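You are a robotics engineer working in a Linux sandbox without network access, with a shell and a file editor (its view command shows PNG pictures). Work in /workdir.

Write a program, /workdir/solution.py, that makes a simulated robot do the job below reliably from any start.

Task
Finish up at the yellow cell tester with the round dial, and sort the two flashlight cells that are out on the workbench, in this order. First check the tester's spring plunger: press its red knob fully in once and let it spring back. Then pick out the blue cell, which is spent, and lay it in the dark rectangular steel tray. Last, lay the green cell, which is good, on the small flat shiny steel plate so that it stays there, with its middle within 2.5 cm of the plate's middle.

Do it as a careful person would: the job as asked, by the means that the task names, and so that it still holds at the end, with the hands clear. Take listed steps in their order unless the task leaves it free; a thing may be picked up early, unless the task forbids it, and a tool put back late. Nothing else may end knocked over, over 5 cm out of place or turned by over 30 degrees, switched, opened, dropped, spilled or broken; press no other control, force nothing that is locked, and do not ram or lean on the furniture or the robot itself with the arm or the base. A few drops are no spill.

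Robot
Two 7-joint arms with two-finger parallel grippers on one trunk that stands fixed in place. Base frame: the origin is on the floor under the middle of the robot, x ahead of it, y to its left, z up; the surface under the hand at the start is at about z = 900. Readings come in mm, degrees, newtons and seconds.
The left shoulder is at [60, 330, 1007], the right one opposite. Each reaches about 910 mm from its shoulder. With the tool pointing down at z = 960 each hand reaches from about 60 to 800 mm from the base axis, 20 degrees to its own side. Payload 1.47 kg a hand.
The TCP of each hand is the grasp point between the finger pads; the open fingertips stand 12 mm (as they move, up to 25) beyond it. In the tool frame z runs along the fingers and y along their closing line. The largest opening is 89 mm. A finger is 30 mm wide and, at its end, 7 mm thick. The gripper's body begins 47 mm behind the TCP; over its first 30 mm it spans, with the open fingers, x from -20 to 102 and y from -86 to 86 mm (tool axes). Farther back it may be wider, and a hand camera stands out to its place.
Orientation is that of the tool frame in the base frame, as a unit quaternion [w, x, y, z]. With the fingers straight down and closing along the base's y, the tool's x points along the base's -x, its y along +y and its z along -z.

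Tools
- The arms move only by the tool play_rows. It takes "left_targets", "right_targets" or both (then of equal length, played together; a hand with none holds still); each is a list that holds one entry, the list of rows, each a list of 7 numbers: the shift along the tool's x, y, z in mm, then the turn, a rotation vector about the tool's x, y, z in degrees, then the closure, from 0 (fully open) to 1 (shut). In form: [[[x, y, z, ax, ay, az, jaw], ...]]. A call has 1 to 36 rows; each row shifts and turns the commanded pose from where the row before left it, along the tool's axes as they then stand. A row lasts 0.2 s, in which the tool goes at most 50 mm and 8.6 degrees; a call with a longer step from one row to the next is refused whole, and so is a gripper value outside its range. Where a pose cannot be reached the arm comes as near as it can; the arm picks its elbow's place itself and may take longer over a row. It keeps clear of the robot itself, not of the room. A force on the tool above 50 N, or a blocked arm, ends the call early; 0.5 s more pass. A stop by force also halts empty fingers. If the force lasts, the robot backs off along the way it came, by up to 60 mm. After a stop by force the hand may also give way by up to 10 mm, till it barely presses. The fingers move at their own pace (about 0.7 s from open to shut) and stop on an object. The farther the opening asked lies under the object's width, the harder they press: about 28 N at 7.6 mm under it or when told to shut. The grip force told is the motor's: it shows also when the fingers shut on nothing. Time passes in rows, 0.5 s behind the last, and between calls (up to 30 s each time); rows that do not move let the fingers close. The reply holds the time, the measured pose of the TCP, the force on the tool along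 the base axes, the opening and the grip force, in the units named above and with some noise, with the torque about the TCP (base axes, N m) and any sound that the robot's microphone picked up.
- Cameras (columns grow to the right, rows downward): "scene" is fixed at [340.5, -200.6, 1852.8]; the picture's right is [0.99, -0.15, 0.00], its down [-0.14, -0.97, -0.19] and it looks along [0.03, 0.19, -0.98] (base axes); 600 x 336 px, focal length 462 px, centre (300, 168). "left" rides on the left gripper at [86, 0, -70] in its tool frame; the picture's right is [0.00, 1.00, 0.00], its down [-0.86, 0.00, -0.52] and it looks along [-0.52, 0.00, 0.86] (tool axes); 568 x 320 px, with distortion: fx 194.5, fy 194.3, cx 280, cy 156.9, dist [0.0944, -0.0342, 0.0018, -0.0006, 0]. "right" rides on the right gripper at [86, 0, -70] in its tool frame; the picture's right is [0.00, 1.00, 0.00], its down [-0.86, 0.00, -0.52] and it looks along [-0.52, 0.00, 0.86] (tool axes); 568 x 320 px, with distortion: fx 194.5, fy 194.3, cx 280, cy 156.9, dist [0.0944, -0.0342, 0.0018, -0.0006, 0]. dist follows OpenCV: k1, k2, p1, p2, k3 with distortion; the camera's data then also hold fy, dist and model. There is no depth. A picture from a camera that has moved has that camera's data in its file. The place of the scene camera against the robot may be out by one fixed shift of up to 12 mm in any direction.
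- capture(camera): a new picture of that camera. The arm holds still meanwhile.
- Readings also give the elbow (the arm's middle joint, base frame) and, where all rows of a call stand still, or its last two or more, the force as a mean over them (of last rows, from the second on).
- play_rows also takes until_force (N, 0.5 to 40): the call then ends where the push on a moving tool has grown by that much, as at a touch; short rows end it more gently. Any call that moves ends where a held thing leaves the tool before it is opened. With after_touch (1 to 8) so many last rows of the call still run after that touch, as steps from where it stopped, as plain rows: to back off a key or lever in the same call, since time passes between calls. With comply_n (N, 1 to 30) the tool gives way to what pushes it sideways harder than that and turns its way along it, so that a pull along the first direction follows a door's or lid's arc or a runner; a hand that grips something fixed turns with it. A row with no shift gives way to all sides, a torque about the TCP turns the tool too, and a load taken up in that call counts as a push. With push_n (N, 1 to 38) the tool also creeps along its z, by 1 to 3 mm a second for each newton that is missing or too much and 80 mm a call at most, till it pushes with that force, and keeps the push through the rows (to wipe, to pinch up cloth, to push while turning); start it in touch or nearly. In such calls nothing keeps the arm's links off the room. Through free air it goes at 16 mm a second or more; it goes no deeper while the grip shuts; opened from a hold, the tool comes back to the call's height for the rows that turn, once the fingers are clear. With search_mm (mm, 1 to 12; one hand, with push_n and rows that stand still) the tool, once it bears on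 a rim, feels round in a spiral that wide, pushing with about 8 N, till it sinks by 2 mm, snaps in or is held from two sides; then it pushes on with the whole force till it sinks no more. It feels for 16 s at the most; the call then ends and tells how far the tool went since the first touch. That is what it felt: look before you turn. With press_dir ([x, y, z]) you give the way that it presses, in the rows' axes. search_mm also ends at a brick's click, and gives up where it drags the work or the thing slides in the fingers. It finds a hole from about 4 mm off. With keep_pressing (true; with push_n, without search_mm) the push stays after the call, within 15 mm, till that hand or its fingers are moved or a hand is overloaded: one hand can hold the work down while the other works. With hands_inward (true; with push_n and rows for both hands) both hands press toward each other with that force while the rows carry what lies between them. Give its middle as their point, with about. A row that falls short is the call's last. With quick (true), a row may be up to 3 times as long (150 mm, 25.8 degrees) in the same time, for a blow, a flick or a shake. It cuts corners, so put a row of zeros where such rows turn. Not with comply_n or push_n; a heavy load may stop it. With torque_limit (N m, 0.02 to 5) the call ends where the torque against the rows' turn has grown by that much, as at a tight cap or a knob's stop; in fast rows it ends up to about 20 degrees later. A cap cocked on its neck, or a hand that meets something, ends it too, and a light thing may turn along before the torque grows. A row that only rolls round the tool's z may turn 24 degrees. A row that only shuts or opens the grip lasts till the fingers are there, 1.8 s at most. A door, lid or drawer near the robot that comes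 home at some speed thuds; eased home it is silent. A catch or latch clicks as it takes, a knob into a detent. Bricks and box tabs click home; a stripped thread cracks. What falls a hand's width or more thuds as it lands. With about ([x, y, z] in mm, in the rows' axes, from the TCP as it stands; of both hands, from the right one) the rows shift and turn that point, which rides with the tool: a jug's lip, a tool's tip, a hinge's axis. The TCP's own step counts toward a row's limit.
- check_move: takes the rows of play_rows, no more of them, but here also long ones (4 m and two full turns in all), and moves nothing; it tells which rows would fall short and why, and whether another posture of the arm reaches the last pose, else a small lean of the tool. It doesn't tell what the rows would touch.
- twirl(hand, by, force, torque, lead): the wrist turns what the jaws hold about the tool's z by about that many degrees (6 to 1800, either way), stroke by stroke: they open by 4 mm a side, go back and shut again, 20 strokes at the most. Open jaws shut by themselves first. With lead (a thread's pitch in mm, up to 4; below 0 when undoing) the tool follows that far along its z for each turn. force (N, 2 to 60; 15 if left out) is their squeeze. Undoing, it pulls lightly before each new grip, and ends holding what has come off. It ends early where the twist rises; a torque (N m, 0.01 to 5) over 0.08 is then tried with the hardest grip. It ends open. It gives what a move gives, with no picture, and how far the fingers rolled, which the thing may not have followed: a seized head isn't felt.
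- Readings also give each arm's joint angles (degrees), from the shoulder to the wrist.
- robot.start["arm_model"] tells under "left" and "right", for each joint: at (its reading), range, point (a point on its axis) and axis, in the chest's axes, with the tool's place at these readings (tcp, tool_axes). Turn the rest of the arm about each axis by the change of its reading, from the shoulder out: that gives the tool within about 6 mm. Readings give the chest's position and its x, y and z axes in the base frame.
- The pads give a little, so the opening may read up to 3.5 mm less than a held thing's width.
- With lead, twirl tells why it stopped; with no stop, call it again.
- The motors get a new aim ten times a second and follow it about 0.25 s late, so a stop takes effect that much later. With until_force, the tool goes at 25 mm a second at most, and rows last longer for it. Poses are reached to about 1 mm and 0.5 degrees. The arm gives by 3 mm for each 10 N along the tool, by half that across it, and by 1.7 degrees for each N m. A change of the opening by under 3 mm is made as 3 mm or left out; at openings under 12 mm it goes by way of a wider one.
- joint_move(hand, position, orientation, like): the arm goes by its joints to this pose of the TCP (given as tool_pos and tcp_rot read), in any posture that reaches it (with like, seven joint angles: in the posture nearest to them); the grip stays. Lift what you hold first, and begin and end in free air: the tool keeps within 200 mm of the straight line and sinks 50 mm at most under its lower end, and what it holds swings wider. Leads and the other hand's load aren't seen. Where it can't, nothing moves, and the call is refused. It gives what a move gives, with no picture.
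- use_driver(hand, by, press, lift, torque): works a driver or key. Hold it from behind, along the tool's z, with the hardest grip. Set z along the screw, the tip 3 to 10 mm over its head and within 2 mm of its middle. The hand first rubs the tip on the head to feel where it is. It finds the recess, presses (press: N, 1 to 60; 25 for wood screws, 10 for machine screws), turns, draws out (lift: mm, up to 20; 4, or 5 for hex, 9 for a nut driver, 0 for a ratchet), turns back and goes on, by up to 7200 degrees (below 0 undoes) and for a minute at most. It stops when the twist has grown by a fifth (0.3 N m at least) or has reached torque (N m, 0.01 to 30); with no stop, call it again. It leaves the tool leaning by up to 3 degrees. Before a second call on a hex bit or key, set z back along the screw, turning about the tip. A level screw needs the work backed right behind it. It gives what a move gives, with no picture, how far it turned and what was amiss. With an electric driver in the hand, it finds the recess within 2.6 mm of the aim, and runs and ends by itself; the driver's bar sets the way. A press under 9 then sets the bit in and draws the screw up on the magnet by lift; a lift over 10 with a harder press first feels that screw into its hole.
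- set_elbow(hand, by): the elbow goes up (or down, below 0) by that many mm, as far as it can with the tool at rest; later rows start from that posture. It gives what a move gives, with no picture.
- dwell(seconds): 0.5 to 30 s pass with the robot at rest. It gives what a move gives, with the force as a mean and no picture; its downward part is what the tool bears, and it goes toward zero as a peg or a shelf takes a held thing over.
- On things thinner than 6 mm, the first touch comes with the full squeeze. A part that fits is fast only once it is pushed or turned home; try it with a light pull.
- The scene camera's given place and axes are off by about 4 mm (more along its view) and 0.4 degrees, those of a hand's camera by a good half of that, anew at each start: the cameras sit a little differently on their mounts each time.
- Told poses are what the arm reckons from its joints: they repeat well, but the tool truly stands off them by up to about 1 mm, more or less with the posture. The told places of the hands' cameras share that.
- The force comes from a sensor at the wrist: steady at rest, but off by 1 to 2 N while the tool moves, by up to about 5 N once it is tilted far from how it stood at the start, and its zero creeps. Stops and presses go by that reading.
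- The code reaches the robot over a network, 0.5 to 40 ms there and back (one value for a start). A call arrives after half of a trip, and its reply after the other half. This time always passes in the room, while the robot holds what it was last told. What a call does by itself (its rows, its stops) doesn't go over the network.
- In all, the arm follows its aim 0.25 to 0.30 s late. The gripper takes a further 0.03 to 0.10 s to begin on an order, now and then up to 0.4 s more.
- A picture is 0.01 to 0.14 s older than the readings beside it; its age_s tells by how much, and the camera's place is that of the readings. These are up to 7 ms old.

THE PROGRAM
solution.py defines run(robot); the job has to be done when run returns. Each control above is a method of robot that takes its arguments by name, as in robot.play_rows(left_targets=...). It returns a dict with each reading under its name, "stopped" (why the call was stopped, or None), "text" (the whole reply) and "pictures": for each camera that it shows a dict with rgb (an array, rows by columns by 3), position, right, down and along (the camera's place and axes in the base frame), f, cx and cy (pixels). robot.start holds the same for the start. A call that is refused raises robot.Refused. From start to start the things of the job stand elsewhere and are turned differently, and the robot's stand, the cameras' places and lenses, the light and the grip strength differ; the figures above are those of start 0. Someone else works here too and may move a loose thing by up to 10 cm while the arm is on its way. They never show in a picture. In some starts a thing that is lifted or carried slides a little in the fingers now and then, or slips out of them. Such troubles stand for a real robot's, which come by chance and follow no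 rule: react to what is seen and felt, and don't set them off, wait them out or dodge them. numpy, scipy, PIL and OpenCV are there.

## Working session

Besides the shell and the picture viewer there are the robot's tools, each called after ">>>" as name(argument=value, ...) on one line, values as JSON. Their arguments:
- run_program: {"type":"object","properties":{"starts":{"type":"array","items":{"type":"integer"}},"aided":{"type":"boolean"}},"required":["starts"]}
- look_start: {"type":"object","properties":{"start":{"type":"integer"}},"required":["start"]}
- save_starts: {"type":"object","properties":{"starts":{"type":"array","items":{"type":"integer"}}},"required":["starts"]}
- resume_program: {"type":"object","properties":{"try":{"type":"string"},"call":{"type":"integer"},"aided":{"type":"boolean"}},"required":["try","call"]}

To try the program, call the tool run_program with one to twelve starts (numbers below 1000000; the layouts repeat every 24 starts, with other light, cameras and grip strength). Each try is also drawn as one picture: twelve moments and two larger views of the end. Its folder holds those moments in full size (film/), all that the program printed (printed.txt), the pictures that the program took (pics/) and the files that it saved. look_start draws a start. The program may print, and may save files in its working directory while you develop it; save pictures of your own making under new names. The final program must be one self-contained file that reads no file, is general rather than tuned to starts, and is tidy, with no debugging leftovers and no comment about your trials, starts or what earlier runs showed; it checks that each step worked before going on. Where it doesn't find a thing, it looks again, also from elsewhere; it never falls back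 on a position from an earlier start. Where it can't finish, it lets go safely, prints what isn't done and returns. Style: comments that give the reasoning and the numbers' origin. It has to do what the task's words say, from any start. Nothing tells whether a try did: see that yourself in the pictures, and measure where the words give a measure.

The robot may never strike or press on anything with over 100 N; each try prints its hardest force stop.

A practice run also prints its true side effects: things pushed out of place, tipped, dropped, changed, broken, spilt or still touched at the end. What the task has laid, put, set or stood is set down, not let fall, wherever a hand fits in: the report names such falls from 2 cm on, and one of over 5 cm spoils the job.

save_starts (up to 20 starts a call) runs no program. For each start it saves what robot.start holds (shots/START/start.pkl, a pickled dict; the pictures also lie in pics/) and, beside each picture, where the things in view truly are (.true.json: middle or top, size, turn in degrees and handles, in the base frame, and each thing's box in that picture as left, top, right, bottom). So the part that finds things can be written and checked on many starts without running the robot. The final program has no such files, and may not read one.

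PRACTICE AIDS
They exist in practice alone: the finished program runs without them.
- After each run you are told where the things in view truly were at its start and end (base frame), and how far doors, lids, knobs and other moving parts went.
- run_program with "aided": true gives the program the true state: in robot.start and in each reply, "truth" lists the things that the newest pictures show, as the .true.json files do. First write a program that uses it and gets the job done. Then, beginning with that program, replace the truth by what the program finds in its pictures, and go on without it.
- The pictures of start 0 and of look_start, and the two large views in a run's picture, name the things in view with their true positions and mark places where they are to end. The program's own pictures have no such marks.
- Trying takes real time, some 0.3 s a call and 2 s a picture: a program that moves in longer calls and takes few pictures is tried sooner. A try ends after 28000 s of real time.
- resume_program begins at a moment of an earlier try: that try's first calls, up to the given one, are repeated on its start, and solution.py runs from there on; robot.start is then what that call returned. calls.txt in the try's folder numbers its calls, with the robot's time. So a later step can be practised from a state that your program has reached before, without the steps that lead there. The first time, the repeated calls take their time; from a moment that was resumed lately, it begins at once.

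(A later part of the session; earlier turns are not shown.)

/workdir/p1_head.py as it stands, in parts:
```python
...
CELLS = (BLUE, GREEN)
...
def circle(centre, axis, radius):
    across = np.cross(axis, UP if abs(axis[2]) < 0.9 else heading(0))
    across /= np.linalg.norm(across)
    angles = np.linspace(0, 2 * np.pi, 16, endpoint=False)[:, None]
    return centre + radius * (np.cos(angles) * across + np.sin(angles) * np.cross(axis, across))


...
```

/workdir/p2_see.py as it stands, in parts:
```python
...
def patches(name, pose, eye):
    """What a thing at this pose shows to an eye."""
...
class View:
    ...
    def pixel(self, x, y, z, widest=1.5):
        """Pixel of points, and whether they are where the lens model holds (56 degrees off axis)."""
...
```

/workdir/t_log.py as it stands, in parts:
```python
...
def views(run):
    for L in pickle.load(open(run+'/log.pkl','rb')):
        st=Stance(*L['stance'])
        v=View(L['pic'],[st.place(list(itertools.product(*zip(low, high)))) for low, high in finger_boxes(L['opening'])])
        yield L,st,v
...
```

```bash
cd /workdir && cat p5_plan.py dev_tail.py t_log.py show.sh
```

```text
# --------------------------------------------------------------------------------------------
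# Planning
# --------------------------------------------------------------------------------------------

LEANS = (0, 10, 20)  # a lean lengthens the reach; at 20 the camera is nearly down at the TCP's height
HOVER = 45.0  # this far short of a stance, the fingertips are above all but the tester's dial
KNOB_GAP = 6.0  # between finger and knob on the way down: three times the camera's error
RELEASE = 14.0  # the fingers open by this much to let go
TURN_COST = 0.012  # of a degree of wrist turn, in mm of room

Grasp = namedtuple("Grasp", "stance opening width room")


def plan_press(world, hand):
    """Where the shut fingers stand before they push the knob with a finger's back: (stance, room).
    Pushing sideways from above needs the least room in front of the knob."""
    tester, options = world[TESTER], []
    inward = heading(tester[3] + 90)
    # The lowest corner passes over the base's bolts (9 mm), or over the plate if that lies there.
    for flip, lean, lowest, aside in itertools.product((0, 180), LEANS, (11, 14.5), (0, -6, 6)):
        yaw, height = tester[3] + flip, lowest + corner_dip(lean)
        tips = to_base(tester, [aside, KNOB_FACE - FINGER_BACK - KNOB_GAP, height])
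        tips += (KNOB_HEIGHT + 4 - height) * np.tan(np.radians(lean)) * heading(yaw)
        stance = stance_with_tips_at(tips, yaw, lean, 0)
        if hand.reaches(stance) and hand.reaches(stance.clear_of_bench()):
            points = stance.place(gripper_points(0))
            room = min(world.room(points + travel * inward, [TESTER_PLUNGER])
                       for travel in (0, KNOB_GAP + STROKE))
            cost = hand.strain(stance) + TURN_COST * abs(hand.yaw_change(stance))
            cost += 0.1 * abs(aside) + 0.1 * height
            options.append((min(room, 7) - cost, stance, room))
    if not options:
        raise Trouble(f"the {hand.side} hand cannot reach the knob")
    return max(options, key=lambda option: option[0])[1:]


def plan_tray_shift(world, hand):
    """The shortest slide of the tray that frees the knob and brings it no nearer to anything.
    Up to 40 mm keeps it well inside the 5 cm that a thing may be out of place."""
    tray = world[TRAY]
    sides = np.linspace(-1, 1, 41)
    outline = np.array([(100 * x, 70 * y, 0) for x in sides for y in sides if max(abs(x), abs(y)) == 1])
    outline = to_base(tray, outline)
    leeway = min(world.room(outline, [TRAY]), 5) - 1
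    trial = World()
    trial.poses = dict(world.poses)
    for distance, turn in itertools.product(range(10, 41, 5), (0, -30, 30, -60, 60, -90, 90)):
        shift = distance * heading(world[TESTER][3] - 90 + turn)
        trial.poses[TRAY] = tray + [*shift, 0, 0]
        if world.room(outline + shift, [TRAY]) > leeway and plan_press(trial, hand)[1] > 5:
            return shift
    raise Trouble("the tray is in the way of the knob and has no room to be slid")


def plan_tray_pinch(world, hand, shift, opening):
    """A stance with the fingers astride a wall of the tray, their tips 14 mm below its rim."""
    tray, options = world[TRAY], []
    walls = [((along, side * 68.5), 0) for side in (-1, 1) for along in (0, -50, 50)]
    walls += [((side * 98.5, along), 90) for side in (-1, 1) for along in (0, -25, 25)]
    for ((x, y), wall), flip, lean in itertools.product(walls, (0, 180), LEANS):
        tips = to_base(tray, [x, y, TRAY_RIM - 14])
        stance = stance_with_tips_at(tips, tray[3] + wall + flip, lean, opening)
        ends = (stance, stance.shifted(shift))
        if all(hand.reaches(end) and hand.reaches(end.clear_of_bench()) for end in ends):
            room = min(world.room(end.place(gripper_points(opening)), [TRAY]) for end in ends)
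            cost = hand.strain(stance) + TURN_COST * abs(hand.yaw_change(stance)) + 0.05 * lean
            if room > 4:
                options.append((min(room, 15) - cost - 0.02 * min(abs(x), abs(y)), stance))
    if not options:
        raise Trouble("no wall of the tray can be pinched")
    return max(options, key=lambda option: option[0])[1]


def plan_grasp(world, hand, name, destination):
    """The grasp of a cell that leaves the most room, for a hand that can take it on from there.

    A grip on the flat ends is best: it holds the whole end face, and on letting go the fingers
    move along the cell's axis, so they cannot set it rolling. A grip on the sides is the other way.
    """
    cell, options = world[name], []
    # (turn of the tool against the cell, width gripped, openings, shifts forward, shifts sideways)
    grips = [(turn, 2 * CELL_RADIUS, (38, 46), (0, -7, 7, -14, 14, -19, 19), (0, -1.5, 1.5, -3.5, 3.5))
             for turn in (0, 180)]
    if abs(cell[4]) < LEVEL:
        grips += [(turn, CELL_LENGTH, (62, 70), (0, -4, 4, -8, 8), (0,)) for turn in (90, 270)]
    standing = abs(cell[4]) > 60
    for (turn, width, openings, forwards, asides), lean in itertools.product(grips, (-10, *LEANS)):
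        yaw = cell[3] + turn
        there = [Stance(np.array([*destination[:2], BENCH + 75]), yaw + more, lean) for more in range(0, 360, 30)]
        if not any(map(hand.reaches, there)):
            continue
        # The tips end 2 mm short of the cell's underside, so that it can be set down on itself.
        deepest = CELL_RADIUS - 2 - corner_dip(lean)
        along = heading(yaw) if standing or width == CELL_LENGTH else heading(yaw, cell[4] * (1 - turn / 90))
        for opening, forward, aside, higher in itertools.product(openings, forwards, asides, (0, 3.5)):
            if deepest - higher < 3 or (standing and abs(forward) > 7):
                continue
            tips = cell[:3] + forward * along + aside * heading(yaw + 90) - (deepest - higher) * UP
            stance = stance_with_tips_at(tips, yaw, lean, width)
            if tips[2] - corner_dip(lean) < BENCH + 1:
                continue
            if not (hand.reaches(stance) and hand.reaches(stance.clear_of_bench())):
                continue
            # Open fingers are shorter than shut ones: judge the room at their final depth.
            points = stance_with_tips_at(tips, yaw, lean, opening).place(gripper_points(opening))
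            room = min(world.room(points, [name], 0.8), (opening - width) / 2 - abs(aside))
            cost = hand.strain(stance) + TURN_COST * abs(hand.yaw_change(stance))
            cost += 0.012 * forward ** 2 + 0.5 * higher + 0.03 * abs(lean) + 0.1 * abs(aside)
            cost += 0.0 if width == CELL_LENGTH else 1.5
            cost += sum(5.0 for snag in world.snags if abs(wrap(snag.yaw - yaw, 180)) < 25
                        and apart(snag.place([0, 0, fingertips(width)]), tips) < 9)
            if standing:
                cost += 0.3 * lean  # held from behind, it can be leaned far enough to lie down
            if room > 1:
                options.append((min(room, 5) + 0.2 * min(room, 9) - cost, Grasp(stance, opening, width, room)))
    if not options:
        raise Trouble(f"the {hand.side} hand finds no room to grip the {name}")
    return max(options, key=lambda option: option[0])[1]


def plan_release(world, hand, spots, floor_box=None):
    """The stance at which the held cell comes to rest on one of the spots; the first is best."""
    load, now = hand.load, hand.stance
    # Lean the hand so that a cell gripped on its sides is level.
    axis = now.axes @ load.axis
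    ahead = axis @ heading(now.yaw)
    slope = wrap(np.degrees(np.arctan2(axis[2], ahead)), 180) if load.width < 40 else 0.0
    if abs(slope) > 60:
        slope = -abs(slope)
    lean = now.lean if abs(slope) < 5 else float(np.clip(now.lean - slope, -15, 25))
    shut, opened, options = load.points(load.width), load.points(load.width + RELEASE), []
    for spot, turn in itertools.product(spots, range(-180, 180, 15)):
        stance = Stance(np.zeros(3), now.yaw + turn, lean)
        offset = stance.place(load.centre)
        offset[2] = stance.place(shut)[:, 2].min()
        stance = stance.shifted(spot - offset)
        if hand.reaches(stance) and hand.reaches(stance.clear_of_bench()):
            room = world.room(stance.place(opened), [load.name, floor_box])
            cost = hand.strain(stance) + 2 * TURN_COST * abs(hand.yaw_change(stance))
            if room > 2:
                options.append((0.4 * min(room, 20) - cost - 0.05 * apart(spot, spots[0]), stance))
    if not options:
        raise Trouble(f"the {hand.side} hand finds no room to lay the {load.name} down")
    return max(options, key=lambda option: option[0])[1]


def carrying_height(world, hand, goal):
    """The lowest height of the TCP for a clear way to the goal: a cell that slips then hardly
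    falls or rolls. 46 mm passes over the tray's rim and small parts with a finger's breadth."""
    points = hand.load.points(hand.load.width)
    way = hand.path(goal.at_height(hand.stance.position[2]), 10.0)
    path = [stance.at_height(0).place(points) for stance in [hand.stance, *way]]
    z = BENCH + 46 - min(place[:, 2].min() for place in path)
    while z < TRAVEL_HEIGHT + 10:
        rooms = [world.room(place + z * UP, [hand.load.name], 10) for place in path]
        if min(rooms) > max(0, min(8, rooms[0] - 1, rooms[-1] - 1)):
            break
        z += 10
    return z




# ---- DEV ----
import pickle as _pk, traceback as _tb, time as _tm
_run = run
_LOG = []
_TXT = []
import builtins as _b
def print(*a):
    line=' '.join(str(x) for x in a); _TXT.append(line)
    if line.startswith(('Trouble','Done','Not done','CRASH')): _b.print(line[:1500])
def _truths(things):
    T={t['name']:t for t in things}; o={}
    if 'cell tester plunger' in T:
        t=T['cell tester plunger']; h=t['handles'][0]; o[TESTER]=np.array([h[0],h[1]+85-t['now'],900,0,0]); o['now']=t['now']
    for n,k,dy in [(TRAY,'steel parts dish',90),(PLATE,'steel plate',0),(BLUE,'loose blue cell',0),(GREEN,'loose green cell',0)]:
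        if k in T: o[n]=np.array([*T[k]['centre'],T[k]['yaw']+dy,T[k]['tilt']])
    return o
class _Spy:
    def __init__(s,r): s.r=r; s.start=r.start; s.Refused=r.Refused; s.n=0; s.T=_truths(r.start.get('truth',[])); s.t=0
    def __getattr__(s,k):
        f=getattr(s.r,k)
        def g(**kw):
            rep=f(**kw); s.n+=1
            s.T.update(_truths(rep.get('truth',[])))
            s.t=rep.get('time_s',s.t)
            if k=='play_rows':
                side='left' if 'left_targets' in kw else 'right'
                extra=[x for x in rep['text'].split('\n') if any(w in x for w in('stopped','reach','sound','heard','clear','short'))]
                print(f"#{s.n} t={s.t} {side[0]} {len(kw[side+'_targets'][0])}r {'feel' if 'until_force' in kw else ''} {rep[side+'_tool_pos']} F{rep[side+'_force']} w{rep[side+'_gripper_width']} J{[int(a) for a in rep[side+'_joint angles']]} {[e[:110] for e in extra] or ''}")
            else: print(f"#{s.n} {k} {kw}", rep['text'][:900] if k=='joint_move' else '')
            return rep
        return g
def run(robot):
    np.set_printoptions(precision=1,suppress=True,linewidth=200)
    spy=_Spy(robot)
    o1=World.observe_one
    def observe_one(self,view,name):
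        r=o1(self,view,name)
        if name in self.poses:
            p=self.poses[name]; rt=view.rate_thing(name,p); e=''
            if name in spy.T:
                e=p-spy.T[name]; e[3]=wrap(e[3],180); e[2]*=name in CELLS
            if r or rt.seen>0.25: print(f"   see {name} {r} {p} m{rt.match:.2f} s{rt.seen:.2f} e{self.errors[name]:.1f} ERR {e}")
        else: print(f"   see {name} UNKNOWN")
        return r
    World.observe_one=observe_one
    v0=Hand.view_of
    def view_of(self,picture):
        _LOG.append(dict(n=spy.n,pic=picture,stance=tuple(self.stance),opening=self.opening,T=dict(spy.T),load=self.load and tuple(self.load)))
        return v0(self,picture)
    Hand.view_of=view_of
    def loud(name):
        f=globals()[name]
        def g(*a,**k):
            t=_tm.process_time(); r=f(*a,**k); 
            if not(name=='plan_press' and not a[0].errors): print(f"   {name} -> {r} ({_tm.process_time()-t:.1f}s)")
            return r
        globals()[name]=g
    for n in ['plan_press','plan_tray_shift','plan_tray_pinch','plan_grasp','plan_release','carrying_height']: loud(n)
    k0=Job.knob_travel
    def kt(self,view):
        r=k0(self,view); print('   knob',r,'true',spy.T.get('now')); return r
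    Job.knob_travel=kt
    c0=Job.check_load
    def cl(self,hand,view):
        b=hand.load.pose(hand.stance); c0(self,hand,view); p=hand.load.pose(hand.stance); rt=view.rate_thing(hand.load.name,p)
        print('   load',p,'change',p-b,f'm{rt.match:.2f} s{rt.seen:.2f}','true',spy.T.get(hand.load.name))
    Job.check_load=cl
    try: _run(spy)
    except Exception: _tb.print_exc(); print('CRASH',_tb.format_exc())
    finally: _pk.dump(_LOG,open('log.pkl','wb')); open('log.txt','w').write('\n'.join(_TXT))
import sys,pickle,itertools,numpy as np
np.set_printoptions(precision=1,suppress=True,linewidth=200)
from clean import *
def views(run):
    for L in pickle.load(open(run+'/log.pkl','rb')):
        st=Stance(*L['stance'])
        v=View(L['pic'],[st.place(list(itertools.product(*zip(low, high)))) for low, high in finger_boxes(L['opening'])])
        yield L,st,v
if __name__=='__main__':
  for L,st,v in views(sys.argv[1]):
    T=L['T']; name=BLUE
    if name not in T: continue
    w=World()
    for k in (TESTER,TRAY,PLATE):
        if k in T: w.put(k,T[k],3)
    t=T[name].copy(); t[4]*=-1
    r=v.rate_thing(name,t)
    if r.seen<0.25: continue
    print(L['n'],'eye',v.eye,'true',t,f'm{r.match:.2f} s{r.seen:.2f} sup{v.support(patches(name,t,v.eye)):.0f}')
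    lv=w.fit_lying(v,name,t)
    for lab,p in [('level',lv)]+[(str(k),w.fit_leaning(v,name,lv,k)) for k in (-22,22,90)]:
        r=v.rate_thing(name,p)
        print('     ',lab,p,f'm{r.match:.2f} s{r.seen:.2f} sup{v.support(patches(name,p,v.eye)):.0f}')
#!/bin/bash
# show.sh run from to [exclude regex]
f=runs/$1/log.txt; [ -f $f ] || f=runs/$1/printed.txt
awk "/^#$2 /,/^#$3 /" $f | grep -vE "${4:-^   see (tester|tray|plate)}" | sed -E 's/np.float64//; s/Stance\(position=array//; s/  +/ /g; s/\{.camera.: (.*)\}/\1/' | cut -c1-200
```

```bash
cd /workdir && cat p6_job.py
```

```text
# --------------------------------------------------------------------------------------------
# The job
# --------------------------------------------------------------------------------------------

ATTEMPTS = 9
TARGET_OF = {BLUE: (TRAY, TRAY_FLOOR), GREEN: (PLATE, PLATE_SLAB)}
# Of the 25 mm allowed on the plate, 10 are kept for the error of measuring; a cell that could
# not be laid better than that is accepted with the 4 mm that a close picture may be off.
CENTRED, JUST_CENTRED = 15.0, 21.0


class Job:
    def __init__(self, robot):
        self.robot = robot
        self.hands = Hand(robot, "left"), Hand(robot, "right")
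        self.world = World()
        self.pressed = False
        self.laid = set()  # cells that were set down in their place, rather than fell there

    # ---- looking ----

    def loose_things(self):
        held = [hand.load.name for hand in self.hands if hand.load]
        return [name for name in THINGS if name not in held]

    def look(self, hand):
        """Take a picture from where the hand is; returns the view and the things that it shows."""
        view = hand.view()
        return view, self.world.observe(view, self.loose_things())

    def first_look(self):
        pictures = self.robot.start["pictures"]
        self.world.observe(View(pictures["scene"]), THINGS)
        for hand in self.hands:
            self.world.observe(hand.view_of(pictures[hand.side]), THINGS)

    def overhead_view(self):
        for hand in self.hands:
            hand.retire()
        return View(self.robot.capture(camera="scene")["pictures"]["scene"])

    def look_from_above(self, hand, point, height):
        hand.travel(hand.viewpoint(point, height), None if hand.load else FULL_OPENING)
        return self.look(hand)

    def search(self, hand, name):
        """Look for a thing that is not where it was: round there, from overhead, then all over."""
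        def look_at(points):
            for point in points:
                if name not in self.world and hand.stretch(hand.viewpoint(point, 330)) < 620:
                    self.look_from_above(hand, point, 330)

        if name in self.world.lost_at:
            look_at([self.world.lost_at[name]])
        if name not in self.world:
            self.world.observe(self.overhead_view(), [name])
        # At 330 mm the camera has a field of about 250 by 600 mm clear of the fingers.
        look_at([(x, y * hand.sign) for y, xs in ((0, (330, 500, 670)), (330, (670, 500, 330)),
                                                 (-200, (330, 500))) for x in xs])
        if name not in self.world:
            self.world.needed[name] = max(self.world.needed[name] - 0.1, FAIR_MATCH)  # it may be half hidden
            raise Trouble(f"the {name} is nowhere to be seen")

    def locate(self, hand, name):
        """Bring a thing into the middle of the hand's view; returns that view."""
        height = 300 if name == TRAY else 240  # all of the tray just fits in at 300 mm
        for _ in range(4):
            if name not in self.world:
                self.search(hand, name)
            aim = self.world[name]
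            self.world.doubt(name)
            view, shown = self.look_from_above(hand, aim, height)
            if name in shown and apart(self.world[name], aim) < 50:
                return view
            if name not in shown:
                self.world.forget(name)
        raise Trouble(f"the {name} cannot be made out from close by")

    def take_hand(self, points, attempt):
        """The hand on the side of these points (every third attempt, the other); the idle one rests."""
        on_left = sum(point[1] for point in points) > 0
        hand, idle = self.hands if on_left != (attempt % 3 == 2) else self.hands[::-1]
        idle.retire()
        return hand

    # ---- the plunger ----

    def knob_travel(self, view):
        """How far in the knob is seen to be; None if it does not show."""
        tester = self.world[TESTER]
        depths = np.arange(-8, STROKE + 8, 0.25)
        depth = depths[np.argmax([view.support([knob_patch(tester, d)]) for d in depths])]
        return depth if view.rate(knob_patch(tester, depth)).match > FAIR_MATCH else None

    def slide_tray(self, hand):
        """Pinch a wall of the tray and slide it out of the knob's way."""
        shift, opening = plan_tray_shift(self.world, hand), 30
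        stance = plan_tray_pinch(self.world, hand, shift, opening)
        tray = self.world[TRAY]
        hand.travel(stance.drawn_back(HOVER), opening)
        self.look(hand)
        if apart(self.world[TRAY], tray) > 6 or hand.feel_to(stance):
            raise Trouble("the tray's wall is not between the fingers")
        hand.grip(0)
        if hand.opening > 1.0:  # the wall is 3 mm thick
            hand.feel_to(hand.stance.shifted(shift), 10.0)  # the tray slides at about 1 N
            self.world.put(TRAY, tray + [*(hand.stance.position - stance.position)[:2], 0, 0, 0], 6.0)
        hand.grip(opening)

    def clear_the_knob(self, hand):
        """Move aside whatever leaves the fingers no room in front of the knob."""
        stance, _ = plan_press(self.world, hand)
        points = stance.place(gripper_points(0))
        for name in CELLS:
            if self.world.room(points, [other for other in THINGS if other != name]) < 3:
                self.pick(hand, name, self.world[name])
                self.set_aside(hand)
                return
        self.slide_tray(hand)

    def approach_knob(self, hand, knob):
        """Bring the shut fingers down in front of the knob."""
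        for _ in range(3):
            self.locate(hand, TESTER)
            if TRAY not in self.world or self.world.room(knob[None], [TESTER, PLATE, *CELLS], 100) < 90:
                self.locate(hand, TRAY)  # it may be in the way
            stance, room = plan_press(self.world, hand)
            if room > 3:
                break
            self.clear_the_knob(hand)
        else:
            raise Trouble("there is no room in front of the knob")
        hand.travel(stance.drawn_back(HOVER), 0)
        # From here the dial hides much of the tester, but the knob itself is in plain view.
        view, tester = hand.view(), self.world[TESTER]
        self.world.observe(view, [name for name in THINGS if name != TESTER])
        by_knob = fit([view], KNOB, tester, (0, 1))
        if view.rate_thing(KNOB, by_knob).match > GOOD_MATCH and apart(by_knob, tester) < 8:
            self.world.put(TESTER, by_knob, 3.0)
        stance, room = plan_press(self.world, hand)
        if room < 1.5:
            raise Trouble("something has come in front of the knob")
        hand.travel_near(stance.drawn_back(HOVER - 15))
        if hand.feel_to(stance) and not hand.is_at(stance, 2.0):
            raise Trouble("the fingers met something in front of the knob")

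    def push_knob(self, hand):
        """One steady push in small steps, never easing, till the hand no longer follows its aim
        and the knob has gone its stroke. 40 N is the most that a handle takes."""
        inward, at_rest = heading(self.world[TESTER][3] + 90), self.knob_travel(hand.view())
        if at_rest is None:
            raise Trouble("the knob is not beside the fingers")
        pushed, reached = 0.0, [hand.stance.position @ inward]
        try:
            while not self.pressed and pushed < 60 and -hand.force @ inward < 42:
                step = 3.0 if pushed else KNOB_GAP + STROKE / 2
                pushed += step
                if hand.push(step * inward):
                    break
                reached.append(hand.stance.position @ inward)
                if len(reached) > 2 and reached[-1] - reached[-3] < 1.2:
                    seen = self.knob_travel(hand.view())
                    travel = reached[-1] - reached[0] - KNOB_GAP if seen is None else seen - at_rest
                    self.pressed = travel > STROKE - 2
        finally:
            hand.push(-pushed * inward)
        if not self.pressed:
            raise Trouble("the knob did not go fully in")

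    def press_plunger(self, attempt):
        if TESTER not in self.world:
            self.search(self.take_hand([], attempt), TESTER)
        knob = to_base(self.world[TESTER], [0, KNOB_FACE, KNOB_HEIGHT])
        hand = self.take_hand([knob], attempt)
        if self.pressed:  # once is all that is asked: only look again whether it is back
            view = self.locate(hand, TESTER)
        else:
            self.approach_knob(hand, knob)
            self.push_knob(hand)
            view = hand.view()
        travel = self.knob_travel(view)
        if travel is None or travel > STROKE / 3:
            raise Trouble("the knob is not seen to have sprung back")

    # ---- the cells ----

    def aim_at_cell(self, hand, name, destination):
        """Look at a cell from above, and again from over the grasp, since a camera that is near
        its final pose has the least error there. Returns the grasp, with the hand over it."""
        world = self.world
        first = self.locate(hand, name)
        grasp = plan_grasp(world, hand, name, destination)
        for _ in range(3):
            # Not far back along the fingers: from there a leaning cell would show only its bare end.
            hand.travel(grasp.stance.drawn_back(HOVER - 15).shifted(35 * UP), grasp.opening)
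            before = world[name]
            world.doubt(name)
            second, shown = self.look(hand)
            if name not in shown or apart(world[name], before) > 15:
                raise Trouble(f"the {name} is no longer where it was seen")
            # One view has to assume what the cell lies on. Two tell its height, should that be wrong.
            free = fit([first, second], name, world[name], range(5))
            if abs(free[2] - world[name][2]) > 7:
                world.put(name, free, 3.0)
            grasp = plan_grasp(world, hand, name, destination)
            if abs(hand.yaw_change(grasp.stance)) < 30:
                break
        return grasp

    def pick(self, hand, name, destination):
        world = self.world
        grasp = self.aim_at_cell(hand, name, destination)
        if abs(hand.opening - grasp.opening) > 3:
            hand.grip(grasp.opening)
        hand.travel_near(grasp.stance.drawn_back(HOVER - 15))
        if hand.feel_to(grasp.stance) and not hand.is_at(grasp.stance, 3.0):
            world.snags.append(grasp.stance)
            raise Trouble(f"the fingers met something beside the {name}")
        hand.grip(0)
        if not grasp.width - 5 < hand.opening < grasp.width + 4:
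            hand.grip(grasp.opening)
            world.snags.append(grasp.stance)
            raise Trouble(f"the {name} is not between the fingers")

        # The closing fingers have centred the cell between them.
        load = Load.of(name, world[name], hand.stance, hand.opening)
        hand.load = load._replace(centre=load.centre * [1, 0, 1])
        self.laid.discard(name)
        world.forget(name)
        lifted = hand.stance.drawn_back(30)
        hand.move(lifted, 8.0)
        if outside_by(TESTER_CRADLE, to_own(world[TESTER], lifted.position)) < 25:
            hand.move(lifted.shifted(-35 * heading(world[TESTER][3])), 12.0)  # away from the dial

    def check_load(self, hand, view):
        """See how the cell sits in the fingers now: it may have slid."""
        load = hand.load
        free = (0, 1, 2, 4) if load.width < 40 else (0, 1, 2)
        pose = fit([view], load.name, load.pose(hand.stance), free)
        seen = Load.of(load.name, pose, hand.stance, load.width)
        if view.rate_thing(load.name, pose).match > FAIR_MATCH:
            hand.load = seen._replace(centre=seen.centre * [1, 0, 1])

    def carry(self, hand, goal):
        z = carrying_height(self.world, hand, goal)
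        if z > hand.stance.position[2] + 3:
            hand.move(hand.stance.at_height(z), 12.0)
        if hand.stance.position[2] > z + 20:
            hand.move(goal.at_height(hand.stance.position[2]), 20.0)
        hand.move(goal.at_height(z), 20.0)

    def let_go(self, hand):
        load, hand.load = hand.load, None
        self.world.put(load.name, load.pose(hand.stance), 8.0)
        hand.grip(load.width + RELEASE)
        hand.move(hand.stance.drawn_back(HOVER), 8.0)

    def lay(self, hand):
        """Lay the held cell on the middle of its target."""
        name, world = hand.load.name, self.world
        target, box = TARGET_OF[name]
        offsets = [(0, 0)] + ([(-35, 0), (35, 0), (0, -15), (0, 15)] if target == TRAY else [])

        def plan():
            return plan_release(world, hand, [to_base(world[target], [*xy, box[4]]) for xy in offsets], box)

        for _ in range(5):
            if target not in world:
                self.locate(hand, target)
            self.carry(hand, plan())
            view, shown = self.look(hand)
            self.check_load(hand, view)
            if target not in shown:
                world.forget(target)
                continue
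            stance, aimed_at = plan(), world[target]
            if apart(stance.position, hand.stance.position) > 15 or abs(hand.yaw_change(stance)) > 20:
                continue
            hand.move(stance.at_height(max(stance.position[2] + 20, hand.stance.position[2] - 10)), 12.0)
            # A touch at another height than expected is not the target's floor. The cell may
            # have slid down in the fingers on the way, so look at it again before judging.
            touched = hand.feel_to(stance.shifted(-8 * UP))
            view, shown = self.look(hand)
            self.check_load(hand, view)
            lowest = hand.stance.place(hand.load.points(hand.load.width))[:, 2].min()
            if (touched and target in shown and apart(world[target], aimed_at) < 8
                    and abs(lowest - BENCH - box[4]) < 8):
                self.let_go(hand)
                self.laid.add(name)
                return
            hand.move(hand.stance.shifted(25 * UP), 8.0)
        raise Trouble(f"the {name} could not be set down on the {target}")

    def set_aside(self, hand):
        """Set the held cell down on the open bench in front of the tester."""
        tester = self.world[TESTER]
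        spots = [to_base(tester, [x, y, 0]) for x in (-90, -130, -170) for y in range(-200, 201, 40)]
        spots.sort(key=lambda spot: apart(spot, hand.stance.position))
        stance = plan_release(self.world, hand, spots)
        self.carry(hand, stance)
        hand.feel_to(stance.shifted(-8 * UP))
        self.let_go(hand)

    def shows_in_place(self, view, name, within):
        """Whether a view shows the cell lying on its target. Both are measured in this one view,
        so that the camera's errors cancel."""
        target, box = TARGET_OF[name]
        if not self.world.observe(view, self.loose_things()) >= {name, target}:
            return False
        cell, place = (self.world.fit_thing(view, thing, self.world[thing])[0] for thing in (name, target))
        if name == GREEN:
            inside = apart(cell, place) < within
        else:
            inside = outside_by(box, to_own(place, cell[:3])) < -CELL_RADIUS
        return inside and abs(cell[4]) < 2 * LEVEL

    def lies_in_place(self, hand, name, within):
        """Look whether the cell lies where it should, and still does two seconds later."""
        if not self.shows_in_place(self.locate(hand, TARGET_OF[name][0]), name, within):
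            return False
        self.robot.dwell(seconds=2)
        return self.shows_in_place(hand.view(), name, within)

    def sort_cell(self, name, attempt):
        target, world = TARGET_OF[name][0], self.world
        places = [world.poses.get(thing, world.lost_at.get(thing)) for thing in (name, target)]
        hand = self.take_hand([place for place in places if place is not None], attempt)
        # A cell that fell into its place is picked up and laid down properly, if that can be done.
        late = attempt > ATTEMPTS // 2
        within = JUST_CENTRED if late else CENTRED
        if (name in self.laid or late) and self.lies_in_place(hand, name, within):
            return
        self.locate(hand, target)
        try:
            self.pick(hand, name, world[target])
            self.lay(hand)
        except Slip:
            world.lost_at[name] = hand.stance.position
            raise
        if not self.lies_in_place(hand, name, within):
            raise Trouble(f"the {name} did not stay in its place")

    # ---- the whole ----

    def free_the_hands(self):
        for hand in self.hands:
            if hand.load:
                self.set_aside(hand)
            hand.rise()
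            if hand.has_wandered():
                hand.retire()

    def persist(self, step):
        """Try a step, each time from free hands, till it works; False if it never does."""
        for attempt in range(ATTEMPTS):
            try:
                self.free_the_hands()
                step(attempt)
                return True
            except Trouble as trouble:
                print(f"Trouble: {trouble}.")
        return False

    def finish(self, attempt):
        """With the hands clear, see from overhead that the work still holds, and mend it if not."""
        view = self.overhead_view()
        for name in [name for name in CELLS if name in self.laid]:
            if not self.shows_in_place(view, name, JUST_CENTRED):
                self.sort_cell(name, attempt)
        for hand in self.hands:
            hand.retire()

    def work(self):
        """Do the steps in their order; returns those that are not done."""
        self.first_look()
        steps = [("press the plunger and let it spring back", self.press_plunger),
                 ("lay the blue cell in the tray", partial(self.sort_cell, BLUE)),
                 ("lay the green cell on the plate", partial(self.sort_cell, GREEN)),
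                 ("see with the hands clear that both cells stay in place", self.finish)]
        for index, (_, step) in enumerate(steps):
            if not self.persist(step):
                self.persist(lambda attempt: [hand.retire() for hand in self.hands])
                return [text for text, _ in steps[index:]]
        return []


def run(robot):
    undone = Job(robot).work()
    print(f"Not done: {'; '.join(undone)}." if undone else "Done.")
```

```bash
cd /workdir && ls runs/012_start10 runs/012_start10/pics | head -60; ./show.sh 012_start10 25 60 'see (tester|plate|green)' | head -120
```

```text
runs/012_start10:
calls.txt
film
film.png
log.pkl
log.txt
pics
printed.txt
solution.py

runs/012_start10/pics:
000_left.json
000_left.png
000_right.json
000_right.png
000_scene.json
000_scene.png
004_right.json
004_right.png
007_scene.json
007_scene.png
009_right.json
009_right.png
013_right.json
013_right.png
017_right.json
017_right.png
025_right.json
025_right.png
028_right.json
028_right.png
031_right.json
031_right.png
034_right.json
034_right.png
037_right.json
037_right.png
046_right.json
046_right.png
050_right.json
050_right.png
053_right.json
053_right.png
057_right.json
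057_right.png
061_right.json
061_right.png
066_right.json
066_right.png
069_right.json
069_right.png
073_right.json
073_right.png
075_right.json
075_right.png
079_right.json
079_right.png
082_scene.json
082_scene.png
084_right.json
#25 capture 'right' 
 see tray True [274. -69.5 930. 87.3 0. ] m0.98 s1.00 e3.8 ERR [-5. -2.5 0. -0.7 0. ]
 see blue cell True [568.4 -10.6 928. 4.1 0. ] m0.75 s1.00 e3.5 ERR [-3.6 -0.6 0. 4.1 0. ]
#26 t=43.5 r 9r [527.4, -15.0, 1086.2] F[-0.2, 0.7, -0.1] w88.8 J[63, 11, -31, 88, 1, 73, -154] 
#27 capture 'right' 
 see blue cell True [569.5 -11.1 928. -0. 0. ] m0.87 s1.00 e3.8 ERR [-2.5 -1.1 0. -0. 0. ]
 plan_grasp -> Grasp(stance=([547. , -12.6, 946.5]), yaw=(-0.03602383179000057), lean=20), opening=38, width=24.0, room=3.1447623154102047) (0.6s)
#28 t=46.3 r 3r [527.4, -12.3, 1034.9] F[0.3, 0.7, 0.0] w37.7 J[68, 5, -31, 106, -11, 53, -137] 
#29 t=47.5 r 3r [536.2, -13.2, 1009.7] F[0.2, 0.6, -0.4] w37.7 J[72, 8, -37, 107, -9, 50, -138] 
#30 capture 'right' 
 see blue cell True [568.7 -10.2 928. 0.4 0. ] m1.00 s1.00 e3.0 ERR [-3.3 -0.2 0. 0.4 0. ]
 plan_grasp -> Grasp(stance=([546.2, -13.8, 946.5]), yaw=(0.4272126878879138), lean=20), opening=38, width=24.0, room=3.1255831076584) (0.7s)
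#31 t=51.6 r 5r [536.4, -13.5, 975.2] F[0.0, 0.5, -0.2] w37.7 J[71, 10, -36, 110, -7, 45, -139] 
#32 t=54.5 r 12r feel [547.0, -13.4, 946.3] F[0.1, 0.8, -0.4] w37.7 J[69, 13, -35, 112, -5, 39, -141] 
#33 t=56.3 r 4r [546.9, -13.4, 946.3] F[0.2, 1.1, 0.0] w23.9 J[69, 13, -35, 112, -5, 39, -141] 
#34 t=57.8 r 5r [536.5, -13.6, 974.2] F[0.1, 0.5, -1.1] w23.9 J[70, 9, -35, 111, -8, 44, -139] 
#35 t=59.2 r 4r [501.5, -13.0, 974.5] F[0.2, 0.8, -0.9] w23.9 J[73, 4, -34, 117, -14, 44, -132] 
 plan_release -> ([252.1, -69.7, 933.4]), yaw=(0.656963545578839), lean=np.float64(20.034536666312444)) (0.1s)
 carrying_height -> 976.394436129815 (0.0s)
#36 t=62.7 r 14r [252.2, -69.6, 974.9] F[0.2, 0.7, -1.0] w23.9 J[80, -38, -13, 151, -30, 62, -97] 
#37 capture 'right' 
 see tray UNKNOWN
 load [275.9 -69.3 955.6 0.4 -1.8] change [ 1.9 0. -1. -0. -1.8] m0.81 s0.94 true [ 278. -70. 957. -179. 1.]
#38 t=65.2 r 5r [230.4, -69.8, 1035.1] F[0.3, 0.7, -1.0] w23.7 J[81, -41, -8, 143, -26, 73, -99] 
#39 t=67.3 r 8r [242.4, -85.0, 1160.0] F[-0.2, 0.2, -0.8] w23.7 J[92, -34, -24, 112, -13, 99, -136] 
#40 capture 'right' 
 see tray True [274. -69.7 930. 87.5 0. ] m0.98 s0.97 e4.4 ERR [-5. -2.7 0. -0.5 0. ]
#41 t=70.7 r 3r [253.6, -79.9, 1130.0] F[-0.2, 0.2, -0.8] w23.7 J[91, -34, -25, 117, -14, 94, -137] 
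#42 capture 'right' 
 see tray True [273.5 -69.5 930. 87.9 0. ] m0.98 s0.94 e4.3 ERR [-5.5 -2.5 0. -0.1 0. ]
 plan_release -> ([251.6, -80. , 933.5]), yaw=(25.654527879433676), lean=21.909179004824388) (0.1s)
 carrying_height -> 992.6418040242951 (0.0s)
#43 t=74.5 r 4r [251.2, -79.2, 1130.6] F[0.3, 1.0, -1.0] w23.7 J[88, -48, -14, 132, -28, 81, -127] 
#44 t=76.6 r 8r [251.6, -80.6, 992.1] F[0.2, 0.8, -1.0] w23.7 J[85, -51, -20, 156, -35, 61, -121] 
#45 capture 'right' 
 see tray True [273.5 -69.5 930. 87.9 0. ] m0.62 s0.85 e4.3 ERR [-5.5 -2.5 0. -0.1 0. ]
 load [272.8 -70.4 973.5 25.3 -0.5] change [-0.7 -0.4 -0.1 0. -0.6] m0.80 s0.94 true [ 275. -70. 975. -154. 3.]
 plan_release -> ([252.3, -79.6, 933.9]), yaw=(25.569196149510873), lean=np.float64(22.017995096396326)) (0.1s)
#46 t=80.2 r 2r [251.9, -79.9, 981.8] F[0.4, 0.9, -0.8] w23.7 J[84, -51, -21, 157, -36, 59, -120] 
#47 t=84.5 r 20r feel [252.6, -79.1, 933.1] F[0.4, 0.7, -0.4] w23.7 J[82, -47, -23, 163, -41, 50, -118] ['stopped in row 19 (right hand): the force on the tool changed by as much as was asked; the com
#48 capture 'right' 
 see tray UNKNOWN
 load [246.9 -81.8 924.5 25.3 -2.5] change [-26.9 -12.9 10.1 0. -2. ] m0.68 s0.97 true [ 276. -68. 916. -154. 2.]
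#49 t=91.6 r 5r [252.3, -79.4, 958.2] F[0.2, 0.9, -1.1] w23.7 J[83, -49, -22, 160, -38, 55, -119] 
#50 t=93.3 r 6r [223.7, -92.4, 1035.2] F[0.1, 1.1, -1.3] w23.7 J[85, -56, -13, 152, -29, 71, -122] 
#51 t=95.5 r 8r [242.5, -84.3, 1159.5] F[-0.2, 0.1, -0.7] w23.7 J[91, -34, -23, 112, -13, 99, -136] 
#52 capture 'right' 
 see tray True [273.5 -69.7 930. 87.5 0. ] m0.98 s0.97 e4.4 ERR [-5.5 -2.7 0. -0.5 0. ]
#53 t=98.3 r 3r [252.7, -79.2, 1130.0] F[-0.4, -0.1, -1.0] w23.7 J[91, -34, -25, 117, -14, 94, -136] 
#54 capture 'right' 
 see tray True [273.6 -69.2 930. 87.8 0. ] m0.98 s0.94 e4.4 ERR [-5.4 -2.2 0. -0.2 0. ]
 plan_release -> ([279.5, -69.7, 931.9]), yaw=(-4.706426702441938), lean=24.476550867274515) (0.1s)
 carrying_height -> 974.8935640167773 (0.0s)
#55 t=101.5 r 7r [278.8, -69.7, 1129.6] F[0.2, 0.7, -1.0] w23.7 J[80, -36, -9, 126, -29, 83, -101] 
#56 t=103.8 r 9r [279.9, -70.9, 975.2] F[0.3, 0.6, -0.9] w23.7 J[78, -35, -13, 149, -35, 61, -92] 
#57 capture 'right' 
 see tray True [268.2 -65.7 930. 85.5 0. ] m0.73 s0.88 e4.5 ERR [-10.8 1.3 0. -2.5 0. ]
 load [305.3 -73. 957.4 -5.1 1.5] change [31.3 -2.7 -9. 0. 1.9] m0.74 s0.93 true [306. -73. 959. 175. 4.]
 plan_release -> ([242.8, -63.5, 933.5]), yaw=(-4.83635849550227), lean=np.float64(24.043293913086924)) (0.1s)
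 plan_release -> ([242.8, -63.5, 933.5]), yaw=(-4.83635849550227), lean=np.float64(24.043293913086924)) (0.1s)
 carrying_height -> 976.4846079754999 (0.0s)
#58 t=108.5 r 3r [242.9, -62.7, 976.3] F[0.2, 0.6, -1.0] w23.7 J[80, -36, -8, 150, -32, 64, -87] 
#59 capture 'right' 
 see tray UNKNOWN
 load [269.6 -64.9 958.3 -5. 1.9] change [ 1.2 -0.1 -0.3 0. 0.1] m0.49 s0.95 true [269. -65. 960. 175. 4.]
#60 t=112.8 r 5r [216.1, -60.9, 1035.0] F[0.3, 0.6, -1.0] w23.7 J[83, -39, -4, 143, -28, 75, -88] 
```

```bash
cd /workdir && cat pm.py crop.py; grep -n "Trouble\|load\|plan_release\|carrying" runs/012_start11/log.txt | cut -c1-220 | head -40
```

```text
import sys,cv2,glob,numpy as np
# usage: pm.py out cols scale files...
out,cols,sc=sys.argv[1],int(sys.argv[2]),float(sys.argv[3])
ims=[]
for f in sys.argv[4:]:
    im=cv2.imread(f); im=cv2.resize(im,(int(568*sc),int(320*sc)),interpolation=cv2.INTER_CUBIC if sc>1 else cv2.INTER_AREA)
    cv2.putText(im,'/'.join(f.split('/')[-3::2]),(3,14),0,0.5,(0,0,255),1)
    ims.append(im)
while len(ims)%cols: ims.append(ims[0]*0)
cv2.imwrite(out,np.vstack([np.hstack(ims[i:i+cols]) for i in range(0,len(ims),cols)]))
import cv2,numpy as np,sys
def crop(f,x0,y0,w,h,sc):
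    im=cv2.imread(f)[y0:y0+h,x0:x0+w]
    im=cv2.resize(im,None,fx=sc,fy=sc,interpolation=cv2.INTER_CUBIC)
    for x in range((x0+9)//10*10,x0+w,10):
        X=int((x-x0+.5)*sc); cv2.line(im,(X,0),(X,6),(0,0,255),1)
        if x%20==0: cv2.putText(im,str(x),(X-12,18),0,0.4,(0,0,255),1)
    for y in range((y0+9)//10*10,y0+h,10):
        Y=int((y-y0+.5)*sc); cv2.line(im,(0,Y),(6,Y),(0,0,255),1)
        if y%20==0: cv2.putText(im,str(y),(8,Y+4),0,0.4,(0,0,255),1)
    return im
if __name__=='__main__':
    d='runs/003_start0/pics/'
    a=[crop(d+'006_right.png',195,130,160,155,5),crop(d+'011_right.png',252,85,160,155,5),crop(d+'013_right.png',212,115,160,165,5)[:775],crop(d+'018_right.png',305,85,175,155,5)[:,:800]]
    cv2.imwrite('v/a.png',np.vstack([np.hstack(a[:2]),np.hstack(a[2:])]))
67:   plan_release -> Stance(position=array([ 335.3, -225.2,  930.7]), yaw=np.float64(-0.34343262777230155), lean=np.float64(-0.11356019985471659)) (0.1s)
68:   carrying_height -> 973.6755874090561 (0.0s)
73:   load [ 354.5 -224.6  957.6   -0.5   -0.3] change [0. 0. 0. 0. 0.] m-0.30 s0.76 true [ 348. -225.  931.    3.  100.]
150:Trouble: the blue cell slipped out of the fingers.
216:   plan_release -> Stance(position=array([ 296.3, -292. ,  928. ]), yaw=np.float64(-120.15482799222623), lean=np.float64(-0.11428382553846653)) (0.1s)
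217:   carrying_height -> 970.9999761291182 (0.0s)
222:   load [ 299.  -288.   963.2  149.6    0. ] change [ 2.6  4.5  5.2  0.  -0. ] m0.88 s0.88 true [ 296. -293.  958.  150.  180.]
223:   plan_release -> Stance(position=array([ 293.6, -296.5,  925.7]), yaw=np.float64(-120.15458045188234), lean=np.float64(-0.17142631067053746)) (0.1s)
228:   load [ 302.1 -281.9  929.2  149.6   -0. ] change [ 5.5  9.5  9.1  0.  -0. ] m0.69 s0.67 true [ 293. -296.  915.  150.  180.]
266:Trouble: the green cell is not between the fingers.
290:   plan_release -> Stance(position=array([404.9, 163.2, 935.9]), yaw=np.float64(4.930036448281425), lean=np.float64(0.24377451057146907)) (0.0s)
291:   carrying_height -> 969.9058535765871 (0.0s)
296:   load [400.  162.2 962.6  94.8   0. ] change [-4.1 -0.4  4.6  0.   0. ] m1.00 s0.98 true [402. 162. 958.  95.   1.]
297:   plan_release -> Stance(position=array([409. , 163.5, 934.7]), yaw=np.float64(4.929857323183033), lean=np.float64(0.1342088830855243)) (0.0s)
302:   load [399.  162.1 932.5  94.8   0. ] change [-5.3 -0.5  4.3  0.   0. ] m0.98 s0.91 true [407. 162. 924.  95.   0.]
```

```bash
cd /workdir && cat > t_ev.py <<'E'
# usage: t_ev.py run colour n1 n2 ...   (n = call numbers of captures)
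import sys,cv2
from t_log import *
run,col=sys.argv[1],sys.argv[2]; ns=[int(a) for a in sys.argv[3:]]
rows=[]
for L,st,v in views(run):
    if L['n'] not in ns: continue
    im=np.ascontiguousarray(L['pic']['rgb'][...,::-1]).copy()
    ev=v.evidence[col]*(v.free>0)
    e=np.dstack([np.clip(-ev,0,1)*255,np.clip(ev,0,1)*255,v.evidence['wood']*120]).astype(np.uint8)
    for n,p in L['T'].items():
        if n=='now': continue
        p=p.copy()
        if n in CELLS: p[4]*=-1
        for pa in patches(n,p,v.eye):
            for b in pa.bodies:
                u,vv,ok=v.pixel(*b.T)
                for a,c,o in zip(u,vv,ok):
                    if o: cv2.circle(im,(int(a),int(c)),1,(0,0,255),-1)
    cv2.putText(im,f"#{L['n']} front {v.front:.0f} eye {v.eye}",(3,14),0,0.45,(0,0,255),1)
    rows.append(np.hstack([im,e]))
cv2.imwrite('v/a.png',np.vstack(rows))
E
python3 t_ev.py runs/012_start10 steel 37 45 48 57
```

```text
(no output)
```

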